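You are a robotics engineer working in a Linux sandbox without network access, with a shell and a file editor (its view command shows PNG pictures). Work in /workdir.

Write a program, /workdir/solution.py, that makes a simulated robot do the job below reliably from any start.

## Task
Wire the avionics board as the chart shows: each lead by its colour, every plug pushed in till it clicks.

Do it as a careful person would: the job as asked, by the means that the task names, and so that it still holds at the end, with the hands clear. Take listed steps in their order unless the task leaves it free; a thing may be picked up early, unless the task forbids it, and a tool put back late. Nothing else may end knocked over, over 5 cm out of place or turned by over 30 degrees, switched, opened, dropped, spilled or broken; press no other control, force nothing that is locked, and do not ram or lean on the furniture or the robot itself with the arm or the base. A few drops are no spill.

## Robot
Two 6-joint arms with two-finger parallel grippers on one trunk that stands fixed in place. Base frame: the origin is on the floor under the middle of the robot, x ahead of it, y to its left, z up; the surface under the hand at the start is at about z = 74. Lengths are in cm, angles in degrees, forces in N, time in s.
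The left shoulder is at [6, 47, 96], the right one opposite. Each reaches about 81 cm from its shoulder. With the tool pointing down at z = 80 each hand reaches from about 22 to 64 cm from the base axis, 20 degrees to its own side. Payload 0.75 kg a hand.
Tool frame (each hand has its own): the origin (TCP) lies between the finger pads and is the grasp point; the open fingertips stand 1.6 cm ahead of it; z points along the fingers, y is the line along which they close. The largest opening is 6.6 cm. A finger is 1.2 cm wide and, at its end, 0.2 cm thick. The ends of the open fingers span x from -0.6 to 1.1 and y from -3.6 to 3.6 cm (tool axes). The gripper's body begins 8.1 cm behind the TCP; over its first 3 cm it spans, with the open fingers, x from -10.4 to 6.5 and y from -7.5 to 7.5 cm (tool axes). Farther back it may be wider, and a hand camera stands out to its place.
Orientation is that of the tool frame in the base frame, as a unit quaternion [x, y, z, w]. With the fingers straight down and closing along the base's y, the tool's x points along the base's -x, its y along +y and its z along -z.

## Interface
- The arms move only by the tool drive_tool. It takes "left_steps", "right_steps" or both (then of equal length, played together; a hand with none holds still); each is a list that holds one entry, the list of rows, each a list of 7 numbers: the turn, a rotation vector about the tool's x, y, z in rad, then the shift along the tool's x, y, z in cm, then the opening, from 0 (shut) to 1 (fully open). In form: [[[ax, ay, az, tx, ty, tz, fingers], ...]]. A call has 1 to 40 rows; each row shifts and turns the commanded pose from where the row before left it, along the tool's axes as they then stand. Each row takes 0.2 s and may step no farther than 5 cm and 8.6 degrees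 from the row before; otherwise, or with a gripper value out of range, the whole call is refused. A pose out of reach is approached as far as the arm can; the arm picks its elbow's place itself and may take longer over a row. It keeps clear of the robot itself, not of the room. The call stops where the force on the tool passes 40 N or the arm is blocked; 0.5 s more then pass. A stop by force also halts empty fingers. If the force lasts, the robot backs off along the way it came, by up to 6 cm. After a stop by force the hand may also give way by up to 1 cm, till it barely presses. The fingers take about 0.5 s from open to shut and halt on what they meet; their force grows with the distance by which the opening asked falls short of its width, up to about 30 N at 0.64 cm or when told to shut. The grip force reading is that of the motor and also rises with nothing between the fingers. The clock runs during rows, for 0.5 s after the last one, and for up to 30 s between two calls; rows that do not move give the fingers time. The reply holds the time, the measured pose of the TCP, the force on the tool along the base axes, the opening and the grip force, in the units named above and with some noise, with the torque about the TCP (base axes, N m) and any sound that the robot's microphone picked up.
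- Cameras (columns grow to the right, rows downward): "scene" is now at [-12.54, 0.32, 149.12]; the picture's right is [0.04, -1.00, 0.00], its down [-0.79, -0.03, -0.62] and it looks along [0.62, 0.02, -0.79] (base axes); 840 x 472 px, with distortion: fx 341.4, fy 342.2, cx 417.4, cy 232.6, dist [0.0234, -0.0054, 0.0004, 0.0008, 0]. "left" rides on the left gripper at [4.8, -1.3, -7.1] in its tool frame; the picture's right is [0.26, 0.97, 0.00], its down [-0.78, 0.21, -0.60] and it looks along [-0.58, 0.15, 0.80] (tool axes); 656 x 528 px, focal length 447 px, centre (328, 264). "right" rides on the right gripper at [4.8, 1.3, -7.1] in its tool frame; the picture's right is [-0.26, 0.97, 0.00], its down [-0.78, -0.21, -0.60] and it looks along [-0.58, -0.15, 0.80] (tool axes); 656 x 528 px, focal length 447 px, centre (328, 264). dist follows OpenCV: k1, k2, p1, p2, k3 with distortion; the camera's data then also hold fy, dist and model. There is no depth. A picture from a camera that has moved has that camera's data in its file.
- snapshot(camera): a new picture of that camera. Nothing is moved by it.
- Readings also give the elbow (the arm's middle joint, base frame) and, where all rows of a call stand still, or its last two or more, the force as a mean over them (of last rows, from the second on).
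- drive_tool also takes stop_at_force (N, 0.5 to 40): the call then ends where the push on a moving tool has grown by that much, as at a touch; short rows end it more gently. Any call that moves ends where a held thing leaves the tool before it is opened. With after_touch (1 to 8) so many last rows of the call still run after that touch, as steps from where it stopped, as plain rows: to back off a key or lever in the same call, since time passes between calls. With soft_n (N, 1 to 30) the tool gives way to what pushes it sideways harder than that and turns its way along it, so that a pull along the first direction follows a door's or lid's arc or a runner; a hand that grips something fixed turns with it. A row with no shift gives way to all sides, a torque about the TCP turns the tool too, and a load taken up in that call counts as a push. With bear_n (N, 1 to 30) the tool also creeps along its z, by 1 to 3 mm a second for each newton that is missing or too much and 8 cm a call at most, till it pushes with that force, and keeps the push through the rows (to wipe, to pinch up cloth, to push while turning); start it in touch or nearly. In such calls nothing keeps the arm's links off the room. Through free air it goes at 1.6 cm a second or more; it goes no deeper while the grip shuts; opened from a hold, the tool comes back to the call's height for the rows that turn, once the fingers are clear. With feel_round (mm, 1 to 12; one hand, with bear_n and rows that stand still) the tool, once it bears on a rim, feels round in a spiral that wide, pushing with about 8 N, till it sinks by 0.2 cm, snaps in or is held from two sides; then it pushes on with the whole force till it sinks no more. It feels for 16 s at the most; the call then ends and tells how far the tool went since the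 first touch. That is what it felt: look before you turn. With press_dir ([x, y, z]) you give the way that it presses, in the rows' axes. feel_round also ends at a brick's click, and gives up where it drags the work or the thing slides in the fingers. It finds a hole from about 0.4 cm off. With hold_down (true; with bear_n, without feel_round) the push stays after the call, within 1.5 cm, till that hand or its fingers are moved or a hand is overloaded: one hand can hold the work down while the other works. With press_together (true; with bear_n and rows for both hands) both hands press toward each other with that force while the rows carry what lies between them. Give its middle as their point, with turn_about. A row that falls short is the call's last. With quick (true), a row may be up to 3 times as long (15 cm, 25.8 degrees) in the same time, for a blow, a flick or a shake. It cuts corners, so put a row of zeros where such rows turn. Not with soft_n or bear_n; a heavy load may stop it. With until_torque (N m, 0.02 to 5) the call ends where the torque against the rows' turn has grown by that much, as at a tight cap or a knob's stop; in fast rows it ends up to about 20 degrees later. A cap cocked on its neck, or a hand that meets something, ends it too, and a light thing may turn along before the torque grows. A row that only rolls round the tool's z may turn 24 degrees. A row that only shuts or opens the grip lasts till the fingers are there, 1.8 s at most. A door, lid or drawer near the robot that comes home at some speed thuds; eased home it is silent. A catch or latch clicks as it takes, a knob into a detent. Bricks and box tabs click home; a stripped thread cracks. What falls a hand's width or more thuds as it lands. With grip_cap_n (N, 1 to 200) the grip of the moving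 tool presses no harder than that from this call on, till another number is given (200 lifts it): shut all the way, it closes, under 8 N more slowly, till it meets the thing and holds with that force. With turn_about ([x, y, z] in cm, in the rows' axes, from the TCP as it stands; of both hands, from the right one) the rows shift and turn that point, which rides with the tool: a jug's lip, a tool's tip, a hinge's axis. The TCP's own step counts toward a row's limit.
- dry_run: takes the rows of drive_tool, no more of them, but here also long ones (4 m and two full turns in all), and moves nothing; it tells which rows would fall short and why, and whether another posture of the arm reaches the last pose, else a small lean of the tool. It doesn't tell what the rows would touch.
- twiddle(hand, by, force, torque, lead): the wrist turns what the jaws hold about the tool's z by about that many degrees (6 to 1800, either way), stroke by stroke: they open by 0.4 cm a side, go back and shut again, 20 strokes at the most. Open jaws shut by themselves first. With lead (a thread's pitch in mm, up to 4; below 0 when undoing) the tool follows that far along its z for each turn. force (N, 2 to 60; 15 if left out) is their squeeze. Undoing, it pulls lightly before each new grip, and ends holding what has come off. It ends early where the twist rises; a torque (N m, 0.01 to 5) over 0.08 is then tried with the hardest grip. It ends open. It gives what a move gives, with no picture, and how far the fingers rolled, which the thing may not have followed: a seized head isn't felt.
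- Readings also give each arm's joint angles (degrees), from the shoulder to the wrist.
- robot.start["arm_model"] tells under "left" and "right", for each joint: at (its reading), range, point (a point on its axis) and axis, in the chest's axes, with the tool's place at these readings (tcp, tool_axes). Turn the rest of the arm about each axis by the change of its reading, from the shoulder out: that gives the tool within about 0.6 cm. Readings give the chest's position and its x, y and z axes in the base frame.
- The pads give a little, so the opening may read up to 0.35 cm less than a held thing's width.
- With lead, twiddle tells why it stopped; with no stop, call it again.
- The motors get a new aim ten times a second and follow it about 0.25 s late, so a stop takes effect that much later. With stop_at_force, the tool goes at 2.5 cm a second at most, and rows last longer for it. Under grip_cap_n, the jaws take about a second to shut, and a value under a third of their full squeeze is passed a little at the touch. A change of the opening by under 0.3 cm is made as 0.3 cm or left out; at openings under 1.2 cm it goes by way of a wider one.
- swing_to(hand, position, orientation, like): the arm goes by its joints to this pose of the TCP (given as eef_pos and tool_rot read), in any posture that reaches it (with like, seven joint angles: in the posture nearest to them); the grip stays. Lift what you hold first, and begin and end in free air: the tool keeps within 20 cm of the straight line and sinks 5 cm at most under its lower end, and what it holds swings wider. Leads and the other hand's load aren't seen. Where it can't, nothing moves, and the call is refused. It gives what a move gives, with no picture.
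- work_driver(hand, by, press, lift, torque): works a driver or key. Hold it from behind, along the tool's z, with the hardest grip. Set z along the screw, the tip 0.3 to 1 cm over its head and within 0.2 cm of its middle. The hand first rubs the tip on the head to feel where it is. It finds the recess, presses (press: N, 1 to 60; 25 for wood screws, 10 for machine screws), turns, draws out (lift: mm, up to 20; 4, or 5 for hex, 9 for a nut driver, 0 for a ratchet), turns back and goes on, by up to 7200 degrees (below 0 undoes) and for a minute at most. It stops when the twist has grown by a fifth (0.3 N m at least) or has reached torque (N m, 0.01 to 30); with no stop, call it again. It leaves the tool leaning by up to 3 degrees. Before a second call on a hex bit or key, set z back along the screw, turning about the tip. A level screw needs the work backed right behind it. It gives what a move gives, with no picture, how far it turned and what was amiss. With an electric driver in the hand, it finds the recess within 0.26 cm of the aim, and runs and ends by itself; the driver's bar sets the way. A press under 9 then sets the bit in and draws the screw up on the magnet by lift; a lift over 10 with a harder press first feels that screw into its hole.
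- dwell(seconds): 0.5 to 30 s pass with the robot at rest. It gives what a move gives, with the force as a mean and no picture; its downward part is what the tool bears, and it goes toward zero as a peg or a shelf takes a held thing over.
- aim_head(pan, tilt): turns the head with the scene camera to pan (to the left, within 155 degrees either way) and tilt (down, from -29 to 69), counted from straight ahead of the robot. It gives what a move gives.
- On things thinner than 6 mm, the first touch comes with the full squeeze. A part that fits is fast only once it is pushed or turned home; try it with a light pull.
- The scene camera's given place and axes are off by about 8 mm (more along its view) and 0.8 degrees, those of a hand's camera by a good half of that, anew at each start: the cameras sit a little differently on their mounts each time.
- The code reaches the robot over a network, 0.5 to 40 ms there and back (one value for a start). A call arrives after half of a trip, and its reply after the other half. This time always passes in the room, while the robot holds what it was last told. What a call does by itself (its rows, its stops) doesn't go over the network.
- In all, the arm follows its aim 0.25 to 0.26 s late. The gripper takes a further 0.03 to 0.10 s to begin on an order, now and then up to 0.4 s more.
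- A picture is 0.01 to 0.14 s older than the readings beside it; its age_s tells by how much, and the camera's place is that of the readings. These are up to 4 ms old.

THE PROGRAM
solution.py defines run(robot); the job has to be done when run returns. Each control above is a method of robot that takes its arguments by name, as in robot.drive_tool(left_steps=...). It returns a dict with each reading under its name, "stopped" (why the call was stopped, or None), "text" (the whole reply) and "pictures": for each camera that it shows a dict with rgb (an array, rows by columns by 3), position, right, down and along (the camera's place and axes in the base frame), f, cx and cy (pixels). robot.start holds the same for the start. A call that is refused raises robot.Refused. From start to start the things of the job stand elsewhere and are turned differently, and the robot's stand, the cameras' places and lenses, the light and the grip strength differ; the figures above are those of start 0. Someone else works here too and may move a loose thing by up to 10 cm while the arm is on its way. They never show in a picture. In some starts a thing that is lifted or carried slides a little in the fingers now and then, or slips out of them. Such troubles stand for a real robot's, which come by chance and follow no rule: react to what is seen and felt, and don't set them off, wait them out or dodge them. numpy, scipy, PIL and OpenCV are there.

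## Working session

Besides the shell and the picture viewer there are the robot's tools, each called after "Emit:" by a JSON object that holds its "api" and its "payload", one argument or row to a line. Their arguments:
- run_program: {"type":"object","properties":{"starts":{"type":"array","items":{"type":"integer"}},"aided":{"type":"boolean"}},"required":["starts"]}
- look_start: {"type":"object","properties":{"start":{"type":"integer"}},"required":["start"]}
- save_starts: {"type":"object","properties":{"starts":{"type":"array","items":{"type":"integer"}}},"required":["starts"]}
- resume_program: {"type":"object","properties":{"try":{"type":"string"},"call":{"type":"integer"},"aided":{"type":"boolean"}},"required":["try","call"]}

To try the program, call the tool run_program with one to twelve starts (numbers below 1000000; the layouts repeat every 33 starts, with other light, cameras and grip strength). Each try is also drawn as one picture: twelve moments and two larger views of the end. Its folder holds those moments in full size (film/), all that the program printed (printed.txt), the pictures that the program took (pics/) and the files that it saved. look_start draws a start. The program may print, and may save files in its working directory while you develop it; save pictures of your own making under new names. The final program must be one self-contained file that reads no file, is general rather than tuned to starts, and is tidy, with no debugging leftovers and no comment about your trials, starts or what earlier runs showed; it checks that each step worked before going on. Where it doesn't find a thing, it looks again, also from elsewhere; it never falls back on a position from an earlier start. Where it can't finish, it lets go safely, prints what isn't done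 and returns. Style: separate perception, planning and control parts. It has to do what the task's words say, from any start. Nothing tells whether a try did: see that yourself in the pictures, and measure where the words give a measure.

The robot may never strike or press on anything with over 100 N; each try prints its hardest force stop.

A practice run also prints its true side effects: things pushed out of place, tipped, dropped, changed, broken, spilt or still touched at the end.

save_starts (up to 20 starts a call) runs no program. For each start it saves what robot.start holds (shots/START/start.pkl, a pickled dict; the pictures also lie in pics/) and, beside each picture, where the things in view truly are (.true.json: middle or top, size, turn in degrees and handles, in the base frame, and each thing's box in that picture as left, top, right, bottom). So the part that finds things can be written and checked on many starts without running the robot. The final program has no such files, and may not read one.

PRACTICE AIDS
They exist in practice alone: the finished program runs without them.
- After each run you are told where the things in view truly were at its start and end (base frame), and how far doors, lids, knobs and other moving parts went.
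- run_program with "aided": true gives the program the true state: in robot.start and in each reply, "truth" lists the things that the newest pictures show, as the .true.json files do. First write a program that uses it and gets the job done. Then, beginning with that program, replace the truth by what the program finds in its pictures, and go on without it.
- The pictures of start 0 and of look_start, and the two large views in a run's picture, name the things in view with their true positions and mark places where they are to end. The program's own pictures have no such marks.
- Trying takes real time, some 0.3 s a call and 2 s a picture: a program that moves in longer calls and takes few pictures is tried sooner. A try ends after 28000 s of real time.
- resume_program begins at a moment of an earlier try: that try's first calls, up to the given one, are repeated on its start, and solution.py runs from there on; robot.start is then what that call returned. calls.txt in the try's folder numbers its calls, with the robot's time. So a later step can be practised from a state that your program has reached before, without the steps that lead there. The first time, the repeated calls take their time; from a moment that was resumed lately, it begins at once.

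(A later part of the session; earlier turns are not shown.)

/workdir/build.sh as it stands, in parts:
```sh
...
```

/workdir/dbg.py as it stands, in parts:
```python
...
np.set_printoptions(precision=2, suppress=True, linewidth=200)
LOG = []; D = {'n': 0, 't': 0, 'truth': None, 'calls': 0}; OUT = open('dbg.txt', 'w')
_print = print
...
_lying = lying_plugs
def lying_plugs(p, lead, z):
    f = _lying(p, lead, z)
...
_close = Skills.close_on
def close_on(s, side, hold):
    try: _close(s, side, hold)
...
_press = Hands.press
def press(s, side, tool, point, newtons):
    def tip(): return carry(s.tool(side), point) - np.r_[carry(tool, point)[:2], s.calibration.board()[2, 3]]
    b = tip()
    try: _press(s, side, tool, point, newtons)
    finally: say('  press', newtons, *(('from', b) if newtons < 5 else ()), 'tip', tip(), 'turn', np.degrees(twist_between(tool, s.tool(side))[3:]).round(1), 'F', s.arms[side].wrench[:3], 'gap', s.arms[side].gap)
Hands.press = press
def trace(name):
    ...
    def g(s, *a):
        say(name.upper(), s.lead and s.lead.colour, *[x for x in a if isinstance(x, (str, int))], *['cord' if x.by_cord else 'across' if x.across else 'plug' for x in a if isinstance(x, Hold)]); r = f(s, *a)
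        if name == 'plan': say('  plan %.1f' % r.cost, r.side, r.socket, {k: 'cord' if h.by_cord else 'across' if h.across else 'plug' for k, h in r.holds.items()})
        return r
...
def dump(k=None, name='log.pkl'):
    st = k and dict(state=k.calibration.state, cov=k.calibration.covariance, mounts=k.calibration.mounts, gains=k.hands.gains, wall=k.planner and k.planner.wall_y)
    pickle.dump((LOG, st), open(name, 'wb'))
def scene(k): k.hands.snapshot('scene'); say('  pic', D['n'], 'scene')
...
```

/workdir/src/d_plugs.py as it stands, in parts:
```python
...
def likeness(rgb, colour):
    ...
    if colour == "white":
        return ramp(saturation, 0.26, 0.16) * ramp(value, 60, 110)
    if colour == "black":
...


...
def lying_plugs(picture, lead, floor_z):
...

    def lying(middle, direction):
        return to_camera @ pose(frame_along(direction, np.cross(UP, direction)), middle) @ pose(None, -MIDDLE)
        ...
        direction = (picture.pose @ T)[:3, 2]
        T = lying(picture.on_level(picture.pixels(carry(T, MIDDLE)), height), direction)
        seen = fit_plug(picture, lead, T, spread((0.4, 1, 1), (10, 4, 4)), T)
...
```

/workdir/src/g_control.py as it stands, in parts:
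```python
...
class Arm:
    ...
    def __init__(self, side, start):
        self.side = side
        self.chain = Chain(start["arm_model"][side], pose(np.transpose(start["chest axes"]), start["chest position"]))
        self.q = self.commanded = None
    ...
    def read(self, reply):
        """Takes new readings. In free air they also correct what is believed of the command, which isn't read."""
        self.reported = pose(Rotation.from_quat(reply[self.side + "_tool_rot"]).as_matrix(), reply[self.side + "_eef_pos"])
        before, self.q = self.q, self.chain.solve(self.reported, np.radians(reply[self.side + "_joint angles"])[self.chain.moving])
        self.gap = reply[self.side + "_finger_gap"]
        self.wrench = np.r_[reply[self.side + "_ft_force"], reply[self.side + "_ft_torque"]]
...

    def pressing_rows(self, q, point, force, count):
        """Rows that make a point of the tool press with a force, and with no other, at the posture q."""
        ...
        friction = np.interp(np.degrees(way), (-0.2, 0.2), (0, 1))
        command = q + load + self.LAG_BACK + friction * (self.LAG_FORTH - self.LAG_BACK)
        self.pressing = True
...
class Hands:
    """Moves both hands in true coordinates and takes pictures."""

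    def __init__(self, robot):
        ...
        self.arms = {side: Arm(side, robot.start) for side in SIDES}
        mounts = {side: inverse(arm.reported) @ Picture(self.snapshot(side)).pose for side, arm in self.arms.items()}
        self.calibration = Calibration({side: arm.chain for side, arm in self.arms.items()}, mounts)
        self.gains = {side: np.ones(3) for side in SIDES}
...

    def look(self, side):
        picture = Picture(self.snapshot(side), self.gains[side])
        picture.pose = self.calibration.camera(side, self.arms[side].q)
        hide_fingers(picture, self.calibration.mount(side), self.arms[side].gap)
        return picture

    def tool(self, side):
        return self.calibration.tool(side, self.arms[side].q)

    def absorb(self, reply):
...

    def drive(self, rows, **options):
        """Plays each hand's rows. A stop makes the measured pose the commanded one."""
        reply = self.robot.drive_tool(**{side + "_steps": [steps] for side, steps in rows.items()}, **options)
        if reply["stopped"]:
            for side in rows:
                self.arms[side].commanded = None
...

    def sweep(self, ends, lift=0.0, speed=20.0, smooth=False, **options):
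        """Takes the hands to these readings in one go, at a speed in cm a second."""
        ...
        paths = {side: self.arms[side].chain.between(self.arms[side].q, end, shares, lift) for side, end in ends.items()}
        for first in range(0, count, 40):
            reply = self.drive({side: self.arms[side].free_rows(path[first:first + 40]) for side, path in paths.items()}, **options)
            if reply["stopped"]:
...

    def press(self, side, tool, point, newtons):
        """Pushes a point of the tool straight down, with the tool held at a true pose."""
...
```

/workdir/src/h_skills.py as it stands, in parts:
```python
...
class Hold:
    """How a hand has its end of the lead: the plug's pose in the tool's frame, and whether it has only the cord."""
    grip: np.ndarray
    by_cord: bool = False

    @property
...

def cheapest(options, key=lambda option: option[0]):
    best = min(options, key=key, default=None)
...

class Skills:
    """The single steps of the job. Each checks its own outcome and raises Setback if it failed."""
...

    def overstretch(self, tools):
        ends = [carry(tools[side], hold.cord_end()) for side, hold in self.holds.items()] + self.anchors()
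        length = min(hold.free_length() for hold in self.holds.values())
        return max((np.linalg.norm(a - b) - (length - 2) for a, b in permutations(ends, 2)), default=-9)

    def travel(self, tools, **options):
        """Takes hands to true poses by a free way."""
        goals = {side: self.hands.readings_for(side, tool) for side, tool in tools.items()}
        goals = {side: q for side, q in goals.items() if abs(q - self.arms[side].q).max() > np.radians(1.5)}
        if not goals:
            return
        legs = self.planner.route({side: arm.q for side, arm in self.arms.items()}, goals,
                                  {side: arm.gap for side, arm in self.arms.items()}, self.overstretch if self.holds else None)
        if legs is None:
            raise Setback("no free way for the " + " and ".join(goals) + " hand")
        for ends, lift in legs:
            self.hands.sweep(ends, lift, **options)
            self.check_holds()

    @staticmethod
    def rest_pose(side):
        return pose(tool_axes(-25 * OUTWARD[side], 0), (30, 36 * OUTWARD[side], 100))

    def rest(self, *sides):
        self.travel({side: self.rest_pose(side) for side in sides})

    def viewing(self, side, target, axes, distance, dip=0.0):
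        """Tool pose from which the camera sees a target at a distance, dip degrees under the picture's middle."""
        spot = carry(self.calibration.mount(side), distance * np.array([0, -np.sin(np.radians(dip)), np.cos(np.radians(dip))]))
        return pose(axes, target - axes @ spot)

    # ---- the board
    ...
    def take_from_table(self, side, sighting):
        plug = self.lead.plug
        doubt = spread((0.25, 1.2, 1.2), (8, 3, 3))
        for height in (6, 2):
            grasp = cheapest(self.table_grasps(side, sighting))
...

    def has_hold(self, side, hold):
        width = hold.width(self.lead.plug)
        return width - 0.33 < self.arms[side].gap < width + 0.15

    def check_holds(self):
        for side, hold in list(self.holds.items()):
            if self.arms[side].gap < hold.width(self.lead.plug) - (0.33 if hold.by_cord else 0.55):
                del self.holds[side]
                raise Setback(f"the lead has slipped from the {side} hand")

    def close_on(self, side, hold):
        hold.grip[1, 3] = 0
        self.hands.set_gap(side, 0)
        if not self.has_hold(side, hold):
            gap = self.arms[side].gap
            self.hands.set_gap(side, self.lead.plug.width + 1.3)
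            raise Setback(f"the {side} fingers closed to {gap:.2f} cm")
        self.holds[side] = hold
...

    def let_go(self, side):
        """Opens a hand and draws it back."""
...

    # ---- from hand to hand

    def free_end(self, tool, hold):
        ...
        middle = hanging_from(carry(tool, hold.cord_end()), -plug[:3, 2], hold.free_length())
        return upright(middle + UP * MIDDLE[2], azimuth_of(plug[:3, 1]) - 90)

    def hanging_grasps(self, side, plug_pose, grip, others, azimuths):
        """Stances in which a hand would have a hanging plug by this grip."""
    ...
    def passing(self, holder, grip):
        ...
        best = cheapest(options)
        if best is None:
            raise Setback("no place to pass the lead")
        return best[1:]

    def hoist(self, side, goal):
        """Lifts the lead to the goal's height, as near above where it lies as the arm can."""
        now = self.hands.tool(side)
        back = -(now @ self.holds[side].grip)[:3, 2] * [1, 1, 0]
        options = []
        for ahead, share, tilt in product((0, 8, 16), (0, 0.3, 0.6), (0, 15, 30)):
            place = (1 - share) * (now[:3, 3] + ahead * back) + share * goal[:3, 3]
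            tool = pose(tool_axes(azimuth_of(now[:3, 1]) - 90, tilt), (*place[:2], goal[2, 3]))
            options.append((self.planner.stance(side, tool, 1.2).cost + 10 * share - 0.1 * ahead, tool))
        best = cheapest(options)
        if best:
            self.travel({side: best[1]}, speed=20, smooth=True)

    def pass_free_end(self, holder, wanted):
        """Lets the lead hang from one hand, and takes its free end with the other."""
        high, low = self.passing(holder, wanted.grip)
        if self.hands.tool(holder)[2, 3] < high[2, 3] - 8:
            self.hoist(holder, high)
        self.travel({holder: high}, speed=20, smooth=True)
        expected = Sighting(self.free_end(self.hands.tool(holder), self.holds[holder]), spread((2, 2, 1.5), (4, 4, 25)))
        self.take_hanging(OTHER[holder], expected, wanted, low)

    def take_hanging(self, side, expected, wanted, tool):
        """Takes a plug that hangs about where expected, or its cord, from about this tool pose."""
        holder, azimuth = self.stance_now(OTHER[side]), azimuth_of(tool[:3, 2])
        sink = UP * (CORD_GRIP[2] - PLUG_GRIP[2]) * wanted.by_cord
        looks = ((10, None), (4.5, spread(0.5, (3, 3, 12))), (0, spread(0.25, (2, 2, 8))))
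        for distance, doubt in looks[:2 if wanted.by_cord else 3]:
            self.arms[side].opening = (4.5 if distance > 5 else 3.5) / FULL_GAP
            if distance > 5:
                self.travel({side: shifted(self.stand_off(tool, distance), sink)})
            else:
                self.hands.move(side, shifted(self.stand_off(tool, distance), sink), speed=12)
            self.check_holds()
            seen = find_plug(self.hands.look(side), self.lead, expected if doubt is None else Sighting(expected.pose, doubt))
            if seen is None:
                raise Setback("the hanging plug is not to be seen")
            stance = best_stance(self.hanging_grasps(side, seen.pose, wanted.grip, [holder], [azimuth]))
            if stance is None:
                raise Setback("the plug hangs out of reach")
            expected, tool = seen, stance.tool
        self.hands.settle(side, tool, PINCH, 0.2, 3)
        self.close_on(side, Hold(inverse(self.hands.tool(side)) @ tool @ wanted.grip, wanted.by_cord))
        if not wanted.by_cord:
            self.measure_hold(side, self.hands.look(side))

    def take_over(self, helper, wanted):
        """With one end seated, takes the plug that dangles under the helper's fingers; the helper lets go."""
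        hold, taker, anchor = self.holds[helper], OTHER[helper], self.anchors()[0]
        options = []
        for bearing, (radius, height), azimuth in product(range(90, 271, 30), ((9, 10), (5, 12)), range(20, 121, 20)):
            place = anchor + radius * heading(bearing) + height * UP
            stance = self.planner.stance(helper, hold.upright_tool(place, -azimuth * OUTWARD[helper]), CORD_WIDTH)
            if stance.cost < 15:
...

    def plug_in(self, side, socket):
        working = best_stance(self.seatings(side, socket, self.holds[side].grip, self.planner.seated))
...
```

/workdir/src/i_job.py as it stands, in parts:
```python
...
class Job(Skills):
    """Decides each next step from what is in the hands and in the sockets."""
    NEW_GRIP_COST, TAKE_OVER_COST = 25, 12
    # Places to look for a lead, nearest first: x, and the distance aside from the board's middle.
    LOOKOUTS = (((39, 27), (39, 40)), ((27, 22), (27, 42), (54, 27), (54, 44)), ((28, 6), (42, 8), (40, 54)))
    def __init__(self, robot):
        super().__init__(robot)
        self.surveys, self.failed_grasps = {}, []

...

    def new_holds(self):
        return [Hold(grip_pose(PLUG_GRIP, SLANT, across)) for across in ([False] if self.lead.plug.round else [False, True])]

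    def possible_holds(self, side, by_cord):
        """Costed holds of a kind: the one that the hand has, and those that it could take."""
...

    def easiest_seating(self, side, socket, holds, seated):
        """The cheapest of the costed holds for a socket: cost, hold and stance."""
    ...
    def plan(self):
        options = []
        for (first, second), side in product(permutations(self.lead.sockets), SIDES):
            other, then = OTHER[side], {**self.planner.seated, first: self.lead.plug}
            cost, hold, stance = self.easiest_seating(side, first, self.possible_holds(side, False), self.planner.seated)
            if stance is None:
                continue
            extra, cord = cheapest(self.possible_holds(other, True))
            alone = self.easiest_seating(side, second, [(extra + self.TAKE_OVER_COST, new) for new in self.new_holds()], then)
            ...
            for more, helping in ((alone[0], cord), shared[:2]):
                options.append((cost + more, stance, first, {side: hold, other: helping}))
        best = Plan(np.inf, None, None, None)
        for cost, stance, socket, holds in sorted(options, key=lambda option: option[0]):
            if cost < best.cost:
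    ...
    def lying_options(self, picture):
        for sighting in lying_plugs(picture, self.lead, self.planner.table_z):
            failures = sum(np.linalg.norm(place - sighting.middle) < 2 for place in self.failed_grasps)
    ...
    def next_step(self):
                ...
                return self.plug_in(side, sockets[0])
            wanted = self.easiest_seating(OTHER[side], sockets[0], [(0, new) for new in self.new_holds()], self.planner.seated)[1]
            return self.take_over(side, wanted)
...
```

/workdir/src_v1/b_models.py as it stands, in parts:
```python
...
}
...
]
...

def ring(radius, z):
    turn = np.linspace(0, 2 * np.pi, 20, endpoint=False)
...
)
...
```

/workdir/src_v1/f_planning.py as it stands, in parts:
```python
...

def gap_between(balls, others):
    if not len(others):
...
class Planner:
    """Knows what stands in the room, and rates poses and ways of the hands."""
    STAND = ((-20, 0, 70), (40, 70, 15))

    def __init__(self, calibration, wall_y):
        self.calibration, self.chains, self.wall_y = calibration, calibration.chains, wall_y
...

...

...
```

```bash
cd /workdir; cp -r src src_v2; python - <<'E'
def sub(f, old, new):
    s=open(f).read(); assert s.count(old)==1,(f,old,s.count(old)); open(f,'w').write(s.replace(old,new))
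def between(f, a, b, new):
    s=open(f).read(); i=s.index(a); j=s.index(b,i) if b else len(s); open(f,'w').write(s[:i]+new+s[j:])

# ---- perception
sub('src/d_plugs.py','ramp(saturation, 0.26, 0.16) * ramp(value, 60, 110)','ramp(saturation, 0.26, 0.16) * np.interp(value, (38, 62, 130), (0, 0.65, 1))')
between('src/d_plugs.py','def lying_plugs','    def lying(middle','''def resting_place(picture, pixel, plug, board):
    """Where the middle of a lying plug is that shows at a pixel: on a module, on the plate or on the table."""
    for depth in (0, PLATE_DEPTH, SOCKET_HEIGHT):
        place = picture.on_level(pixel, board[2, 3] - depth + plug.thickness / 2)
        if floor_depth(board, place) <= depth:
            return place


def lying_plugs(picture, lead, board):
    """All sightings of a lead's plugs that lie about, best first."""
    centre, to_camera = picture.on_level(picture.centre, board[2, 3] - PLATE_DEPTH), inverse(picture.pose)

''')
sub('src/d_plugs.py','T = lying(picture.on_level(picture.pixels(carry(T, MIDDLE)), height), direction)','T = lying(resting_place(picture, picture.pixels(carry(T, MIDDLE)), lead.plug, board), direction)')
sub('src/b_models.py','''def ring(radius, z):''','''def floor_depth(board, place):
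    """How far under the sockets' plane a thing comes to lie at a place."""
    at = carry(inverse(board), place)[:2]
    if any((abs(at - middle) < size).all() for middle, size, _ in MODULES):
        return 0
    return PLATE_DEPTH if (abs(at) < PLATE_HALF).all() else SOCKET_HEIGHT


def ring(radius, z):''')

# ---- planning
sub('src/f_planning.py','''        self.seated = {}
''','''        self.seated = {}
        self.whim, self.dice = 0.0, np.random.default_rng(0)
''')
sub('src/f_planning.py','''    """Knows what stands in the room, and rates poses and ways of the hands."""''','''    """Knows what stands in the room, and rates poses and ways of the hands.

    Up to whim is added to each cost at random, so that a step that has failed is next tried in another way.
    """''')
sub('src/f_planning.py','''        return Stance(side, tool, q, balls, cost)

    def route(self, starts, goals, gaps, tether=None):''','''        return Stance(side, tool, q, balls, cost + self.whim * self.dice.random())

    def route(self, starts, goals, gaps, tether, detours):''')
sub('src/f_planning.py','''        the lead in hand would be overstretched.
''','''        the lead in hand would be overstretched. The detours are readings to go by if no direct way is free.
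''')
between('src/f_planning.py','        def shortfall(legs):',None,'''        def shortfall(postures, legs, bearable):
            postures, worst = dict(postures), 0.0
            for ends, lift in legs:
                shares = np.linspace(0, 1, 16)[1:]
                paths = {side: self.chains[side].between(postures[side], ends[side], shares, lift) for side in ends}
                for k in range(len(shares)):
                    postures.update({side: path[k] for side, path in paths.items()})
                    worst = max(worst, (wanted - room(postures)).max())
                    if worst >= bearable:
                        return worst
            return worst

        def direct(postures, ends, bearable):
            orders = [[ends]] + [[{side: ends[side]} for side in order] for order in permutations(ends) if len(ends) > 1]
            best = (bearable, None)
            for lift, order in product((0, 4, 8, 14), orders):
                legs = [(part, lift) for part in order]
                best = min(best, (shortfall(postures, legs, best[0]), legs), key=first)
                if best[0] <= 0:
                    break
            return best

        wanted = np.minimum.reduce([[2.5, 3.0, 0.0], room(starts), room({**starts, **goals})]) - 0.3
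        best = direct(starts, goals, 1.2)
        for via in detours:
            if best[0] < 0.5:
                break
            there = direct(starts, via, best[0])
            onward = direct({**starts, **via}, goals, best[0]) if there[1] else there
            if onward[1]:
                best = (max(there[0], onward[0]), there[1] + onward[1])
        return best[1]
''')
sub('src/f_planning.py','''def gap_between(balls, others):''','''def first(option):
    return option[0]


def cheapest(options, key=first):
    """The option of the least cost, or None if none is possible."""
    best = min(options, key=key, default=None)
    return None if best is None or key(best) == np.inf else best


def best_stance(stances):
    return cheapest(stances, lambda stance: stance.cost)


def gap_between(balls, others):''')
sub('src/f_planning.py','-tether(tools) if tether else 0','-tether(tools)')
between('src/h_skills.py','def cheapest','class Skills','')

# ---- control
between('src/g_control.py','    def pressing_rows','        command = q + load','''    def pressing_rows(self, q, point, force, direction, count):
        """Rows that make a point of the tool press with a force, and with no other, as it moves on in a direction from q."""
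        T, J = self.chain.jacobian(q)
        load = self.GIVE * (J.T @ np.r_[force, np.cross(T[:3, :3] @ point, force)]) / 100
        turns = np.linalg.solve(J, np.r_[unit(direction), 0, 0, 0])
        friction = np.interp(np.degrees(turns), (-0.2, 0.2), (0, 1))
''')
sub('src/g_control.py','''        mounts = {side: inverse(arm.reported) @ Picture(self.snapshot(side)).pose for side, arm in self.arms.items()}
        self.calibration = Calibration({side: arm.chain for side, arm in self.arms.items()}, mounts)''','''        self.given_mounts = {side: inverse(arm.reported) @ Picture(robot.start["pictures"][side]).pose for side, arm in self.arms.items()}
        self.calibration = Calibration({side: arm.chain for side, arm in self.arms.items()}, self.given_mounts)''')
between('src/g_control.py','    def look(self','    def tool(self','''    def look(self, side):
        """A hand camera's picture. Its given place also tells how far the arm has crept since the last readings."""
        picture, arm = Picture(self.snapshot(side), self.gains[side]), self.arms[side]
        arm.q = arm.chain.solve(picture.pose @ inverse(self.given_mounts[side]), arm.q)
        picture.pose = self.calibration.camera(side, arm.q)
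        hide_fingers(picture, self.calibration.mount(side), arm.gap)
        return picture

''')
sub('src/g_control.py','''        reply = self.robot.drive_tool(**{side + "_steps": [steps] for side, steps in rows.items()}, **options)
''','''        try:
            reply = self.robot.drive_tool(**{side + "_steps": [steps] for side, steps in rows.items()})
        except self.robot.Refused as refusal:
            for side in rows:
                self.arms[side].commanded = self.arms[side].q
            raise Setback(f"a move was refused: {refusal}")
''')
sub('src/g_control.py','def drive(self, rows, **options):','def drive(self, rows):')
sub('src/g_control.py','def sweep(self, ends, lift=0.0, speed=20.0, smooth=False, **options):','def sweep(self, ends, lift=0.0, speed=20.0, smooth=False):')
sub('src/g_control.py','''        for first in range(0, count, 40):
            reply = self.drive({side: self.arms[side].free_rows(path[first:first + 40]) for side, path in paths.items()}, **options)''','''        for done in range(0, count, 40):
            reply = self.drive({side: self.arms[side].free_rows(path[done:done + 40]) for side, path in paths.items()})''')
between('src/g_control.py','    def press(self','        if reply["stopped"]:\n            raise Setback("a push','''    def press(self, side, tool, point, newtons, slide=(0, 0, 0)):
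        """Pushes a point of the tool straight down (or pulls it up), with the tool at a true pose that it may have to slide to."""
        arm, force = self.arms[side], -newtons * UP
        reply = self.drive({side: arm.pressing_rows(self.readings_for(side, tool), point, force, 0.15 * unit(force) + slide, 3)})
''')

# ---- skills
sub('src/h_skills.py','''    """How a hand has its end of the lead: the plug's pose in the tool's frame, and whether it has only the cord."""
    grip: np.ndarray
    by_cord: bool = False
''','''    """How a hand has its end of the lead.

    That is the plug's pose in the tool's frame, whether it has only the cord, and by how many degrees the far
    plug turned out to be twisted when it hung free.
    """
    grip: np.ndarray
    by_cord: bool = False
    twist: float = 0.0
''')
sub('src/h_skills.py','azimuth_of(plug[:3, 1]) - 90)\n\n    def hanging_grasps','azimuth_of(plug[:3, 1]) - 90 + hold.twist)\n\n    def hanging_grasps')
between('src/h_skills.py','    def overstretch','    @staticmethod\n    def rest_pose','''    def overstretch(self, tools):
        if not self.holds:
            return 0
        ends = [carry(tools[side], hold.cord_end()) for side, hold in self.holds.items()] + self.anchors()
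        length = min(hold.free_length() for hold in self.holds.values())
        return max((np.linalg.norm(a - b) - (length - 2) for a, b in permutations(ends, 2)), default=0)

    def detours(self, sides):
        """Readings with the hands above the board, each to its own side."""
        board = self.calibration.board()[:3, 3]
        for height, back, azimuth in product((20, 13), (4, 10), (60, 30)):
            stances = [self.planner.stance(side, pose(tool_axes(-azimuth * OUTWARD[side], 40), board + [-back, 7.5 * OUTWARD[side], height]), 2)
                       for side in sides]
            if all(stance.cost < np.inf for stance in stances):
                yield {stance.side: stance.q for stance in stances}

    def travel(self, tools, **options):
        """Takes hands to true poses by a free way."""
        goals = {side: self.hands.readings_for(side, tool) for side, tool in tools.items()}
        goals = {side: q for side, q in goals.items() if abs(q - self.arms[side].q).max() > np.radians(1.5)}
        if not goals:
            return
        legs = self.planner.route({side: arm.q for side, arm in self.arms.items()}, goals,
                                  {side: arm.gap for side, arm in self.arms.items()}, self.overstretch, self.detours(goals))
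        if legs is None:
            raise Setback("no free way for the " + " and the ".join(goals) + " hand")
        for ends, lift in legs:
            self.hands.sweep(ends, lift, **options)
            self.check_holds()

''')
sub('src/h_skills.py','''        doubt = spread((0.25, 1.2, 1.2), (8, 3, 3))
''','''        on_table = floor_depth(self.calibration.board(), sighting.middle) == SOCKET_HEIGHT
        doubt = spread((0.25, 1.2, 1.2), (8, 3, 3)) if on_table else spread((0.8, 1.2, 1.2), (8, 12, 8))
''')
between('src/h_skills.py','    def has_hold','    def close_on','''    def has_hold(self, side, hold):
        width = hold.width(self.lead.plug)
        return width - (0.33 if hold.by_cord else 0.3) < self.arms[side].gap < width + (0.15 if hold.by_cord else 0.02)

    def forget_lost_holds(self):
        """Gives the hands whose fingers have closed on nothing since they took hold."""
        lost = [side for side, hold in self.holds.items()
                if self.arms[side].gap < hold.width(self.lead.plug) - (0.33 if hold.by_cord else 0.45)]
        for side in lost:
            del self.holds[side]
        return lost

    def check_holds(self):
        for side in self.forget_lost_holds():
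            raise Setback(f"the lead has slipped from the {side} hand")

''')
between('src/h_skills.py','    def pass_free_end','    def take_over','''    def pass_free_end(self, holder, wanted):
        """Lets the lead hang from one hand, and takes its free end with the other."""
        high, low = self.passing(holder, wanted.grip)
        if self.hands.tool(holder)[2, 3] < high[2, 3] - 8:
            self.hoist(holder, high)
        self.travel({holder: high}, speed=20, smooth=True)
        expected = Sighting(self.free_end(self.hands.tool(holder), self.holds[holder]), spread((2, 2, 1.5), (5, 5, 25)))
        self.take_hanging(OTHER[holder], expected, wanted, low)

    def watch_hanging(self, side, expected, doubt, tolerance):
        """A sighting of a hanging plug that agrees with the one before, so that it has stopped swinging."""
        misses = 0
        for pause in (0.5, 1.3, 0.8, 2.2, 1.7, 3.1, 2.5, 3.5):
            self.check_holds()
            picture = self.hands.look(side)
            seen = (find_plug(picture, self.lead, Sighting(expected.pose, doubt))
                    or find_plug(picture, self.lead, Sighting(expected.pose, doubt + spread(1.5, (6, 6, 15)))))
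            if seen and np.linalg.norm(seen.middle - expected.middle) < tolerance and expected.mark:
                return seen
            expected, misses = seen or expected, misses + (seen is None)
            if misses > 2:
                break
            self.hands.wait(pause)
        raise Setback("the hanging plug is not to be seen at rest")

    def take_hanging(self, side, expected, wanted, tool):
        """Takes a plug that hangs about where expected, or its cord, from about this tool pose."""
        holder, azimuth, foreseen = self.stance_now(OTHER[side]), azimuth_of(tool[:3, 2]), expected.pose
        hold, sink = self.holds[holder.side], UP * (CORD_GRIP[2] - PLUG_GRIP[2]) * wanted.by_cord
        twist = hold.twist
        looks = ((10, expected.covariance, 0.8), (4.5, spread(0.5, (3, 3, 12)), 0.7), (0, spread(0.25, (2, 2, 8)), 0.45))
        for distance, doubt, tolerance in looks[:2 if wanted.by_cord else 3]:
            self.arms[side].opening = (4.5 if distance > 5 else 3.5) / FULL_GAP
            if distance > 5:
                self.travel({side: shifted(self.stand_off(tool, distance), sink)})
            else:
                self.hands.move(side, shifted(self.stand_off(tool, distance), sink), speed=12)
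            expected = self.watch_hanging(side, expected, doubt, tolerance)
            if not self.lead.plug.round:
                hold.twist = twist + (azimuth_of(expected.pose[:3, 1]) - azimuth_of(foreseen[:3, 1]) + 90) % 180 - 90
            stance = best_stance(self.hanging_grasps(side, expected.pose, wanted.grip, [holder], [azimuth]))
            if stance is None or angle_between(stance.tool[:3, 2], tool[:3, 2]) > 45:
                raise Setback("the plug hangs out of reach")
            tool = stance.tool
        self.hands.settle(side, tool, PINCH, 0.2, 3)
        self.close_on(side, Hold(inverse(self.hands.tool(side)) @ tool @ wanted.grip, wanted.by_cord))
        if not wanted.by_cord:
            self.measure_hold(side, self.hands.look(side))

''')
between('src/h_skills.py','    def plug_in',None,'''    def go_to_work(self, working, hold, tool):
        """Brings a hand to a pose near its working stance, and the other to rest or, with its end, to a place to wait."""
        side, other = working.side, OTHER[working.side]
        if other not in self.holds:
            return self.travel({side: tool, other: self.rest_pose(other)}, speed=15)
        places = sorted(self.waiting_places(other, {**self.holds, side: hold}, working), key=first)
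        if places[0][0] == np.inf:
            raise Setback("no room for the other hand")
        self.travel({side: tool, other: places[0][1]}, speed=15)

    def plug_in(self, side, socket):
        working = best_stance(self.seatings(side, socket, self.holds[side].grip, self.planner.seated))
        if working is None:
            raise Setback(f"the {side} hand can't get at {socket}")
        self.go_to_work(working, self.holds[side], shifted(working.tool, 7 * UP))
        self.push_home(side, socket, azimuth_of((working.tool @ self.holds[side].grip)[:3, 1]) - 90)
        self.let_go(side)
        self.rest(side)

    def tip_offset(self, side, socket):
        """Where the held plug's tip is, seen from the socket's mouth."""
        return carry(self.hands.tool(side) @ self.holds[side].grip, self.lead.plug.tip) - self.calibration.socket(socket)

    def tool_for_tip(self, side, socket, azimuth, offset):
        """The tool's pose with the held plug upright and its tip at an offset from the socket's mouth."""
        shoulder = self.calibration.socket(socket) + offset + self.lead.plug.tip
        return upright(shoulder, azimuth) @ inverse(self.holds[side].grip)

    def push_home(self, side, socket, azimuth):
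        """From above the socket: sees where plug and socket are, and pushes the plug in till it clicks."""
        plug, clicks = self.lead.plug, self.hands.clicks
        for _ in range(2):
            self.hands.move(side, self.tool_for_tip(side, socket, azimuth, 0.9 * UP), speed=10)
            picture = self.hands.look(side)
            if not self.measure_hold(side, picture):
                raise Setback("the plug is not to be seen in the fingers")
            self.calibration.observe(side, self.arms[side].q, picture, [socket], 1)
            home = self.tool_for_tip(side, socket, azimuth, -plug.tip)
            if self.planner.stance(side, shifted(home, 0.3 * UP), plug.width).cost == np.inf:
                raise Setback("the plug has shifted in the fingers")
            self.hands.settle(side, self.tool_for_tip(side, socket, azimuth, 0.25 * UP), carry(self.holds[side].grip, plug.tip), 0.13)
            if self.feel_for_mouth(side, socket, azimuth):
                self.bear_down(side, socket, azimuth)
            self.hands.relax(side)
            if self.hands.clicks > clicks:
                self.planner.seated[socket] = plug
                return
            self.draw_out(side, socket)
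        raise Setback(f"no click from {socket}")

    def feel_for_mouth(self, side, socket, azimuth):
        """Slides the pin about under a light push. Tells whether it has sunk into the socket."""
        tip, lead_on = carry(self.holds[side].grip, self.lead.plug.tip), np.zeros(3)
        rings = [radius * heading(a) for radius, step in ((0.16, 60), (0.32, 45)) for a in range(0, 360, step)]
        for spot in [np.zeros(3)] * 3 + rings:
            now = self.tip_offset(side, socket)
            slide = (spot - now) * [1, 1, 0] * (now[2] < 0.1)
            tool = self.tool_for_tip(side, socket, azimuth, spot + lead_on + UP * min(now[2], -0.1))
            self.hands.press(side, tool, tip, 6, slide)
            now = self.tip_offset(side, socket)
            if now[2] < -0.36:
                return True
            lead_on = np.clip(lead_on + 0.4 * (spot - now) * [1, 1, 0], -0.25, 0.25)
        return False

    def bear_down(self, side, socket, azimuth):
        """With the pin in the socket, pushes harder and harder, and at last rocks a little, till the plug clicks."""
        tip, clicks = carry(self.holds[side].grip, self.lead.plug.tip), self.hands.clicks
        entry = self.tip_offset(side, socket) * [1, 1, 0]
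        straight = [(newtons, 0 * UP) for newtons in (10, 15, 20, 25)]
        rocking = [(25, 0.2 * heading(azimuth + a)) for a in (0, 180, 90, 270)] + [(30, 0 * UP)]
        for newtons, aside in straight + rocking:
            tool = self.tool_for_tip(side, socket, azimuth, entry + aside + self.tip_offset(side, socket) * UP)
            self.hands.press(side, tool, tip, newtons, aside / 2)
            if self.hands.clicks > clicks:
                return

    def draw_out(self, side, socket):
        """Pulls the held plug straight up till its pin is clear of the socket."""
        start, tip = self.hands.tool(side), carry(self.holds[side].grip, self.lead.plug.tip)
        for newtons in (5, 10, 15, 20, 25, 30, 34):
            if self.tip_offset(side, socket)[2] < -0.1:
                self.hands.press(side, shifted(start, (self.hands.tool(side) - start)[:3, 3] * UP), tip, -newtons)
        self.hands.relax(side)
        self.check_holds()
        if self.tip_offset(side, socket)[2] < -0.1:
            raise Setback(f"the plug is stuck in {socket}")
        self.hands.move(side, shifted(self.hands.tool(side), 2 * UP), speed=8)

    def unplug(self, socket, hold, working):
        """Takes a seated plug in the given stance and pulls it out."""
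        side, plug = working.side, self.lead.plug
        self.arms[side].opening = (hold.width(plug) + 1) / FULL_GAP
        self.go_to_work(working, hold, self.drawn_back(working.tool, 1.3))
        self.hands.move(side, self.drawn_back(working.tool, 0.6), speed=10)
        seen = find_plug(self.hands.look(side), self.lead, Sighting(working.tool @ hold.grip, spread(0.2, 1.5)))
        if seen is None:
            raise Setback(f"the plug in {socket} is not to be seen")
        tool = shifted(working.tool, seen.middle - carry(working.tool @ hold.grip, MIDDLE))
        self.hands.settle(side, tool, PINCH, 0.12)
        self.close_on(side, Hold(inverse(self.hands.tool(side)) @ tool @ hold.grip))
        try:
            self.draw_out(side, socket)
        except Setback:
            if side in self.holds:
                self.hands.relax(side)
                self.let_go(side)
            raise
        del self.planner.seated[socket]
        self.hands.move(side, shifted(self.hands.tool(side), 4 * UP), speed=10)
        self.measure_hold(side, self.hands.look(side))

    # ---- giving up

    def lay_down(self):
        """Lowers what is in hand, beside the board if the cord allows it, and lets go."""
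        if len(self.holds) == 2:
            self.release_end(min(SIDES, key=lambda side: self.hands.tool(side)[2, 3]))
        board = self.calibration.board()
        for side, hold in list(self.holds.items()):
            options = []
            for x, y, azimuth in product((-12, -6, 0), range(-28, 29, 7), (0, 40, 80)):
                place = carry(board, [x, y, 0])
                depth = floor_depth(board, place)
                height = carry(inverse(hold.grip), hold.cord_end())[2] - self.lead.plug.pin_length
                tool = hold.upright_tool(place + UP * (0.5 - depth - height), -azimuth * OUTWARD[side])
                if self.overstretch({side: tool}) <= 0:
                    options.append((self.planner.stance(side, tool, 3).cost - 3 * depth, tool))
            best = cheapest(options)
            if best:
                self.travel({side: shifted(best[1], 5 * UP)}, speed=12)
                self.hands.move(side, best[1], speed=8)
            self.let_go(side)
''')
between('src/h_skills.py','    def let_go','    # ---- from hand','''    @staticmethod
    def drawn_back(tool, share=1.0):
        return shifted(tool, share * (1.5 * UP - 3.5 * tool[:3, 2]))

    def let_go(self, side):
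        """Opens a hand and draws it back."""
        hold = self.holds.pop(side)
        self.hands.set_gap(side, hold.width(self.lead.plug) + (2 if hold.by_cord else 0.8))
        self.hands.move(side, self.drawn_back(self.hands.tool(side)), speed=10)

''')

# ---- job
sub('src/i_job.py','self.planner.table_z):','self.calibration.board()):')
sub('src/i_job.py','sorted(options, key=lambda option: option[0])','sorted(options, key=first)')
sub('src/i_job.py','''        for (first, second), side in product(permutations(self.lead.sockets), SIDES):
            other, then = OTHER[side], {**self.planner.seated, first: self.lead.plug}
            cost, hold, stance = self.easiest_seating(side, first, self.possible_holds(side, False), self.planner.seated)
            if stance is None:
                continue
''','''        lower = min(SIDES, key=lambda side: self.hands.tool(side)[2, 3] if side in self.holds else 0)
        for (socket, second), side in product(permutations(self.lead.sockets), SIDES):
            other, then = OTHER[side], {**self.planner.seated, socket: self.lead.plug}
            cost, hold, stance = self.easiest_seating(side, socket, self.possible_holds(side, False), self.planner.seated)
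            if stance is None:
                continue
            cost += self.SWAP_COST * (side != lower)
''')
sub('src/i_job.py','options.append((cost + more, stance, first,','options.append((cost + more, stance, socket,')
sub('src/i_job.py','NEW_GRIP_COST, TAKE_OVER_COST = 25, 12','NEW_GRIP_COST, TAKE_OVER_COST, SWAP_COST = 25, 12, 2')
between('src/i_job.py','''        try:
            if best is None:''',None,'''        if best is None:
            raise Setback("the lead is not to be seen")
        self.failed_grasps.append(best[2].middle)
        self.take_from_table(best[1], best[2])

    # ---- doing

    def start_afresh(self):
        """Pulls out the end that is seated, to have the whole lead in hand again."""
        socket = next(name for name in self.lead.sockets if name in self.planner.seated)
        others = {name: plug for name, plug in self.planner.seated.items() if name != socket}
        best = cheapest(self.easiest_seating(side, socket, [(0, new) for new in self.new_holds()], others)
                        for side in SIDES if side not in self.holds)
        if best is None:
            return self.lay_down() if self.holds else self.give_up()
        self.unplug(socket, *best[1:])

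    @staticmethod
    def give_up():
        raise Setback("the hands can't get at the sockets")

    def finish_second_end(self, socket):
        for side, hold in self.holds.items():
            if self.stalls < 3 and hold.by_cord:
                wanted = self.easiest_seating(OTHER[side], socket, [(0, new) for new in self.new_holds()], self.planner.seated)[1]
                if wanted:
                    return self.take_over(side, wanted)
            elif self.stalls < 3 and self.easiest_seating(side, socket, [(0, hold)], self.planner.seated)[1]:
                return self.plug_in(side, socket)
        self.start_afresh()

    def next_step(self):
        self.check_holds()
        sockets = self.open_sockets()
        if len(sockets) == 1:
            return self.finish_second_end(sockets[0])
        if not self.holds:
            return self.fetch()
        plan = self.plan()
        if len(self.holds) == 1:
            holder = next(iter(self.holds))
            return self.lay_down() if self.stalls > 3 else self.pass_free_end(holder, plan.holds[OTHER[holder]])
        for side in reversed(list(self.holds)):
            if plan.holds[side] is not self.holds[side] or (self.stalls > 2 and side == plan.side):
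                return self.release_end(side)
        self.plug_in(plan.side, plan.socket)

    def recover(self):
        """Takes the push off, and gets the empty hands out of the way."""
        self.surveys.clear()
        for side in SIDES:
            self.hands.relax(side)
        self.forget_lost_holds()
        for side in SIDES:
            tool = self.hands.tool(side)
            if side not in self.holds:
                self.hands.set_gap(side, max(self.arms[side].gap, 2))
                if tool[2, 3] < self.rest_pose(side)[2, 3] - 3:
                    self.hands.move(side, self.drawn_back(tool), speed=10)
                self.rest(side)

    def wire(self, lead):
        """Plugs in both ends of a lead. Tells whether that worked."""
        self.lead, self.failed_grasps = lead, []
        self.stalls, setbacks, shaken = 0, 0, False
        for _ in range(self.MOST_STEPS):
            self.planner.whim = min(6, 2 * self.stalls)
            try:
                if shaken:
                    shaken = False
                    self.recover()
                if not self.open_sockets() or setbacks > self.MOST_SETBACKS:
                    break
                self.next_step()
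                self.stalls = 0
            except Setback as setback:
                print(f"{lead.colour} lead: {setback}")
                self.stalls, setbacks, shaken = self.stalls + 1, setbacks + 1, True
        self.empty_hands()
        return not self.open_sockets()

    def empty_hands(self):
        self.planner.whim = 0
        try:
            self.lay_down()
        except Setback:
            for side in self.holds:
                self.hands.set_gap(side, 3)
            self.holds.clear()


def run(robot):
    job = Job(robot)
    job.get_ready()
    for lead in CHART:
        if not job.wire(lead):
            print(f"Not done: the {lead.colour} lead.")
    job.rest(*SIDES)
''')
sub('src/i_job.py','''    # Places to look''','''    MOST_STEPS, MOST_SETBACKS = 40, 10
    # Places to look''')
sub('src/i_job.py','self.surveys, self.failed_grasps = {}, []','self.surveys, self.failed_grasps, self.stalls = {}, [], 0')

sub('dbg.py','def press(s, side, tool, point, newtons):','def press(s, side, tool, point, newtons, *a):')
sub('dbg.py','try: _press(s, side, tool, point, newtons)','try: _press(s, side, tool, point, newtons, *a)')
sub('dbg.py',"def tip(): return carry(s.tool(side), point) - np.r_[carry(tool, point)[:2], s.calibration.board()[2, 3]]","def tip(): return min((carry(s.tool(side), point) - s.calibration.socket(n) for n in SOCKETS), key=np.linalg.norm)")
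sub('dbg.py',"*(('from', b) if newtons < 5 else ()), ","")
sub('dbg.py',"'turn', np.degrees(twist_between(tool, s.tool(side))[3:]).round(1), 'F', s.arms[side].wrench[:3], 'gap', s.arms[side].gap)","'F', s.arms[side].wrench[:3].round(), 'gap', s.arms[side].gap)")
E
cat > fake.py <<'E'
# kinematic stand-in for the robot: catches plain programming and planning errors before a real run
exec(open('dev.py').read())
N=int(sys.argv[2]); d=load(f'shots/{N}/start.pkl')
class Fake:
    start=d
    class Refused(Exception): pass
    def __init__(s): s.r={k:v for k,v in d.items() if k!='pictures'}; s.r['stopped']=None; s.r['text']=''; s.ch={h:Chain(d['arm_model'][h],pose(None,[0,0,96])) for h in SIDES}; s.M={h:inverse(read_tool(d,h))@Picture(d['pictures'][h]).pose for h in SIDES}
    def snapshot(s,camera):
        p=dict(d['pictures'][camera])
        if camera in SIDES: T=read_tool(s.r,camera)@s.M[camera]; p.update(right=T[:3,0],down=T[:3,1],along=T[:3,2],position=T[:3,3])
        return {'pictures':{camera:p}}
    def aim_head(s,**k): return s.r
    def dwell(s,**k): return s.r
    def drive_tool(s,**k):
        for h in SIDES:
            if h+'_steps' in k:
                T=read_tool(s.r,h); q=np.radians(s.r[h+'_joint angles']); m=s.ch[h].moving; assert len(k[h+'_steps'][0])<=40
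                for w in k[h+'_steps'][0]: T=nudged(T,np.r_[w[3:6],w[:3]]); q[m]=s.ch[h].solve(T,q[m])
                s.r[h+'_eef_pos']=T[:3,3]; s.r[h+'_tool_rot']=Rotation.from_matrix(T[:3,:3]).as_quat(); s.r[h+'_joint angles']=np.degrees(q); s.r[h+'_finger_gap']=w[6]*6.6 or GAP[h]
        s.r['t']+=.5+.2*len(k.get('left_steps',k.get('right_steps'))[0]); s.r['heard']='snap'
        return dict(s.r)
Arm.LAG_BACK=Arm.LAG_FORTH=np.zeros(6)
Calibration.observe=lambda *a:9
fit_fingers=lambda p,m,g:(m,spread(.01,.01))
colour_gains=lambda *a:np.ones(3)
find_plug=lambda p,l,e:Sighting(e.pose,e.covariance,1)
exec(open('keys.py').read()); start_number=lambda r:N; clutter=lambda *a:0
lying_plugs=lambda p,l,z:[Sighting(pose(frame_along([-1,0,0],[0,-1,0]),(27,32 if l.colour in 'orange yellow white black' else -40,74.6)),None,1)]
exec(open('dbg.py').read().replace("'dbg.txt'","'fake/%d.txt'"%N).replace("pickle.dump((LOG, st), open(name, 'wb'))","pass")); GAP={}
_c=Skills.close_on
def c_(s,side,hold): GAP[side]=hold.width(s.lead.plug)-.15; _c(s,side,hold)
Skills.close_on=c_
exec(open(sys.argv[1]).read()); t=time.time(); run(Fake()); print('cpu',time.time()-t)
E
mkdir -p fake; cat > full.py <<'E'
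def run(robot):
    k = Job(Spy(robot)); t0 = time.time()
    try:
        k.get_ready(); say('board', k.calibration.state[:4], 'wall', k.planner.wall_y)
        for lead in CHART:
            say('RESULT', lead.colour, k.wire(lead)); scene(k)
        k.rest(*SIDES); overview(k)
    except Exception: say(traceback.format_exc())
    finally: dump(k); say('real', time.time() - t0)
E
./build.sh; export OMP_NUM_THREADS=1; time (for n in 6 7; do python fake.py full.py $n & done; wait); grep -hE "!!|RESULT|plan |board|Error|line " fake/6.txt fake/7.txt | cut -c1-130
```

```text
   34 c27 board [37.6  -2.85 77.2   0.  ] wall -62.0
   46 c44   plan 1.1 right ELEVATOR {'right': 'plug', 'left': 'plug'}
   59 c56   plan 1.4 right CH3 {'right': 'plug', 'left': 'plug'}
   89 c76 RESULT orange True
   95 c86   plan 1.4 left CH2 {'left': 'plug', 'right': 'plug'}
  108 c98   plan 1.1 left CH2 {'left': 'plug', 'right': 'plug'}
  133 c118 RESULT green True
  139 c128   plan 0.8 right AILERON {'right': 'plug', 'left': 'plug'}
  151 c140   plan 1.7 right CH1 {'right': 'plug', 'left': 'plug'}
  181 c160 RESULT yellow True
  188 c170   plan 2.3 left CH4 {'left': 'plug', 'right': 'plug'}
  200 c182   plan 2.5 left CH4 {'left': 'plug', 'right': 'plug'}
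  230 c202 RESULT blue True
  236 c212   plan 0.9 right RADIO {'right': 'plug', 'left': 'plug'}
  249 c224   plan 1.4 right RADIO {'right': 'plug', 'left': 'plug'}
  280 c245 RESULT white True
  286 c255   plan 1.3 left TILT SENSOR {'left': 'across', 'right': 'plug'}
  300 c267   plan 2.0 left TILT SENSOR {'left': 'across', 'right': 'plug'}
  329 c288 RESULT purple True
  335 c298   plan 1.5 left 6 V {'left': 'plug', 'right': 'plug'}
  348 c310   plan 1.6 left 6 V {'left': 'plug', 'right': 'plug'}
  374 c330 RESULT red True
  380 c340   plan 2.4 right 5 V {'right': 'plug', 'left': 'plug'}
  392 c352   plan 2.7 right 5 V {'right': 'plug', 'left': 'plug'}
  418 c372 RESULT black True
  422 c376 !! cpu 54.28378891944885
   30 c25 board [ 43.6  -10.85  77.2    0.  ] wall -71.0
   43 c42   plan 1.7 right ELEVATOR {'right': 'plug', 'left': 'plug'}
   55 c54   plan 1.6 right ELEVATOR {'right': 'plug', 'left': 'plug'}
   82 c74 RESULT orange True
   89 c84   plan 1.3 left CH2 {'left': 'plug', 'right': 'plug'}
  101 c96   plan 1.4 left CH2 {'left': 'plug', 'right': 'plug'}
  125 c116 RESULT green True
  131 c126   plan 1.1 right AILERON {'right': 'plug', 'left': 'plug'}
  143 c138   plan 1.4 right CH1 {'right': 'plug', 'left': 'plug'}
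  172 c158 RESULT yellow True
  178 c168   plan 16.2 right CH4 {'right': 'plug', 'left': 'cord'}
  192 c178   plan 14.4 right CH4 {'right': 'plug', 'left': 'cord'}
  235 c212 RESULT blue True
  242 c222   plan 0.8 right RECEIVER {'right': 'plug', 'left': 'plug'}
  255 c234   plan 1.1 right RADIO {'right': 'plug', 'left': 'plug'}
  286 c255 RESULT white True
  292 c265   plan 16.8 right SENSOR {'right': 'plug', 'left': 'cord'}
  306 c275   plan 15.0 right SENSOR {'right': 'plug', 'left': 'cord'}
  320 c285 !! purple lead: no place to take the plug over
  321 c286 !! purple lead: no place to take the plug over
  321 c287 !! purple lead: no place to take the plug over
  332 c299   plan 12.7 right SENSOR {'right': 'plug', 'left': 'cord'}
  342 c308 !! purple lead: no place to take the plug over
  343 c309 !! purple lead: no place to take the plug over
  343 c310 !! purple lead: no place to take the plug over
  354 c322   plan 12.7 right SENSOR {'right': 'plug', 'left': 'cord'}
  364 c331 !! purple lead: no place to take the plug over
  365 c332 !! purple lead: no place to take the plug over
  365 c333 !! purple lead: no place to take the plug over
  376 c345   plan 12.7 right SENSOR {'right': 'plug', 'left': 'cord'}
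  386 c354 !! purple lead: no place to take the plug over
  387 c355 !! purple lead: no place to take the plug over
  392 c360 RESULT purple False
  409 c378   plan 1.6 left 6 V {'left': 'plug', 'right': 'plug'}
  421 c390   plan 2.1 left 6 V {'left': 'plug', 'right': 'plug'}
  450 c410 RESULT red True
  456 c420   plan 2.8 right 5 V {'right': 'plug', 'left': 'plug'}
  468 c432   plan 2.1 right 5 V {'right': 'plug', 'left': 'plug'}
  502 c453 RESULT black True
  506 c457 !! cpu 67.1048047542572
real	1m8.430s
user	2m0.831s
sys	0m0.727s
```

```bash
cd /workdir; cat > ed.py <<'E'
def sub(f, old, new):
    f='/workdir/'+f; s=open(f).read(); assert s.count(old)==1,(f,old,s.count(old)); open(f,'w').write(s.replace(old,new))
def between(f, a, b, new):
    f='/workdir/'+f; s=open(f).read(); i=s.index(a); j=s.index(b,i) if b else len(s); open(f,'w').write(s[:i]+new+s[j:])
E
python - <<'E'
from ed import *
between('src/i_job.py','    def possible_holds','    def easiest_seating','''    def possible_holds(self, side, new):
        """Costed holds: the new ones that the hand could take, and the one of their kind that it has."""
        present = self.holds.get(side)
        kept = [(0, present)] if present and present.by_cord == new[0].by_cord else []
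        return kept + [(self.NEW_GRIP_COST * bool(present), hold) for hold in new]

    def taking_over(self, helping, side, socket, seated):
        """The cheapest hold for a socket that a hand can take from a helper; flat plugs are best met at right angles."""
        holds = [(self.TAKE_OVER_COST + 8 * (new.across == helping.across and not self.lead.plug.round), new) for new in self.new_holds()]
        return self.easiest_seating(side, socket, holds, seated)

''')
between('src/i_job.py','    def new_holds','    def possible_holds','''    def new_holds(self, by_cord=False):
        point, slant = (CORD_GRIP, CORD_SLANT) if by_cord else (PLUG_GRIP, SLANT)
        return [Hold(grip_pose(point, slant, across), by_cord) for across in ([False] if self.lead.plug.round else [False, True])]

''')
between('src/i_job.py','            cost, hold, stance = self.easiest','        best = Plan','''            cost, hold, stance = self.easiest_seating(side, socket, self.possible_holds(side, self.new_holds()), self.planner.seated)
            if stance is None:
                continue
            cost += self.SWAP_COST * (side != lower)
            shared = self.easiest_seating(other, second, self.possible_holds(other, self.new_holds()), then)[:2]
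            alone = [(extra + self.taking_over(cord, side, second, then)[0], cord)
                     for extra, cord in self.possible_holds(other, self.new_holds(by_cord=True)) if shared[0] > self.TAKE_OVER_COST]
            options += [(cost + more, stance, socket, {side: hold, other: helping}) for more, helping in (shared, *alone)]
''')
sub('src/i_job.py','wanted = self.easiest_seating(OTHER[side], sockets[0], [(0, new) for new in self.new_holds()], self.planner.seated)[1]' if 0 else 'wanted = self.easiest_seating(OTHER[side], socket, [(0, new) for new in self.new_holds()], self.planner.seated)[1]','wanted = self.taking_over(hold, OTHER[side], socket, self.planner.seated)[1]')
sub('dbg.py',"'cord' if h.by_cord else 'across' if h.across else 'plug' for k","'cord' * h.by_cord + ('across' if h.across else 'plug' * (not h.by_cord)) for k")
E
./build.sh; export OMP_NUM_THREADS=1; time (for n in 12 7; do python fake.py full.py $n & done; wait); grep -hE "!!|False|plan .*cord|board|Error|line " fake/12.txt fake/7.txt | cut -c1-130
```

```text
   30 c25 board [ 44.35 -14.1   77.2    0.  ] wall -73.5
  184 c168   plan 16.4 right CH4 {'right': 'plug', 'left': 'cord'}
  197 c178   plan 14.3 right CH4 {'right': 'plug', 'left': 'cord'}
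  308 c266   plan 16.9 right SENSOR {'right': 'plug', 'left': 'cord'}
  322 c276   plan 15.0 right SENSOR {'right': 'plug', 'left': 'cord'}
  336 c286 !! purple lead: no place to take the plug over
  337 c287 !! purple lead: no place to take the plug over
  338 c288 !! purple lead: no place to take the plug over
  349 c300   plan 12.7 right SENSOR {'right': 'across', 'left': 'cord'}
  364 c310 !! purple lead: no place to take the plug over
  365 c311 !! purple lead: no place to take the plug over
  365 c312 !! purple lead: no place to take the plug over
  378 c324   plan 12.7 right SENSOR {'right': 'across', 'left': 'cord'}
  393 c334 !! purple lead: no place to take the plug over
  394 c335 !! purple lead: no place to take the plug over
  395 c336 !! purple lead: no place to take the plug over
  407 c348   plan 12.7 right SENSOR {'right': 'across', 'left': 'cord'}
  422 c358 !! purple lead: no place to take the plug over
  423 c359 !! purple lead: no place to take the plug over
  431 c364 RESULT purple False
  535 c460 !! cpu 65.92947196960449
   30 c25 board [ 43.6  -10.85  77.2    0.  ] wall -71.0
  178 c168   plan 16.2 right CH4 {'right': 'plug', 'left': 'cord'}
  192 c178   plan 14.4 right CH4 {'right': 'plug', 'left': 'cord'}
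  292 c265   plan 16.8 right SENSOR {'right': 'plug', 'left': 'cord'}
  306 c275   plan 15.0 right SENSOR {'right': 'plug', 'left': 'cord'}
  320 c285 !! purple lead: no place to take the plug over
  321 c286 !! purple lead: no place to take the plug over
  321 c287 !! purple lead: no place to take the plug over
  334 c299   plan 12.7 right SENSOR {'right': 'across', 'left': 'cord'}
  344 c308 !! purple lead: no place to take the plug over
  345 c309 !! purple lead: no place to take the plug over
  346 c310 !! purple lead: no place to take the plug over
  357 c322   plan 12.7 right SENSOR {'right': 'across', 'left': 'cord'}
  368 c331 !! purple lead: no place to take the plug over
  368 c332 !! purple lead: no place to take the plug over
  369 c333 !! purple lead: no place to take the plug over
  380 c345   plan 12.7 right SENSOR {'right': 'across', 'left': 'cord'}
  391 c354 !! purple lead: no place to take the plug over
  392 c355 !! purple lead: no place to take the plug over
  400 c360 RESULT purple False
  514 c457 !! cpu 61.08629369735718
real	1m6.849s
user	2m5.706s
sys	0m0.547s
```

```bash
cd /workdir; python - <<'E'
from ed import *
between('src/i_job.py','''        """The cheapest hold for a socket that a hand can take''','''        return self.easiest_seating(side, socket, holds''','''        """The cheapest hold for a socket that a hand can take from a helper, whom it has to meet face to face."""
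        holds = [(self.TAKE_OVER_COST, new) for new in self.new_holds() if new.across == helping.across]
''')
E
./build.sh; export OMP_NUM_THREADS=1; time (for n in 12 7; do python fake.py full.py $n & done; wait); grep -hE "!!|False|plan .*cord|board|Error|line " fake/12.txt fake/7.txt | cut -c1-130
```

```text
   30 c25 board [ 44.35 -14.1   77.2    0.  ] wall -73.5
  184 c168   plan 16.4 right CH4 {'right': 'plug', 'left': 'cord'}
  197 c178   plan 14.3 right CH4 {'right': 'plug', 'left': 'cord'}
  308 c266   plan 16.9 right SENSOR {'right': 'plug', 'left': 'cordacross'}
  321 c276   plan 15.0 right SENSOR {'right': 'plug', 'left': 'cordacross'}
  451 c398 !! cpu 43.79037094116211
   30 c25 board [ 43.6  -10.85  77.2    0.  ] wall -71.0
  178 c168   plan 16.2 right CH4 {'right': 'plug', 'left': 'cord'}
  192 c178   plan 14.4 right CH4 {'right': 'plug', 'left': 'cord'}
  292 c265   plan 16.8 right SENSOR {'right': 'plug', 'left': 'cordacross'}
  305 c275   plan 15.2 right SENSOR {'right': 'plug', 'left': 'cordacross'}
  445 c398 !! cpu 49.99291920661926
real	0m50.894s
user	1m34.010s
sys	0m0.560s
```

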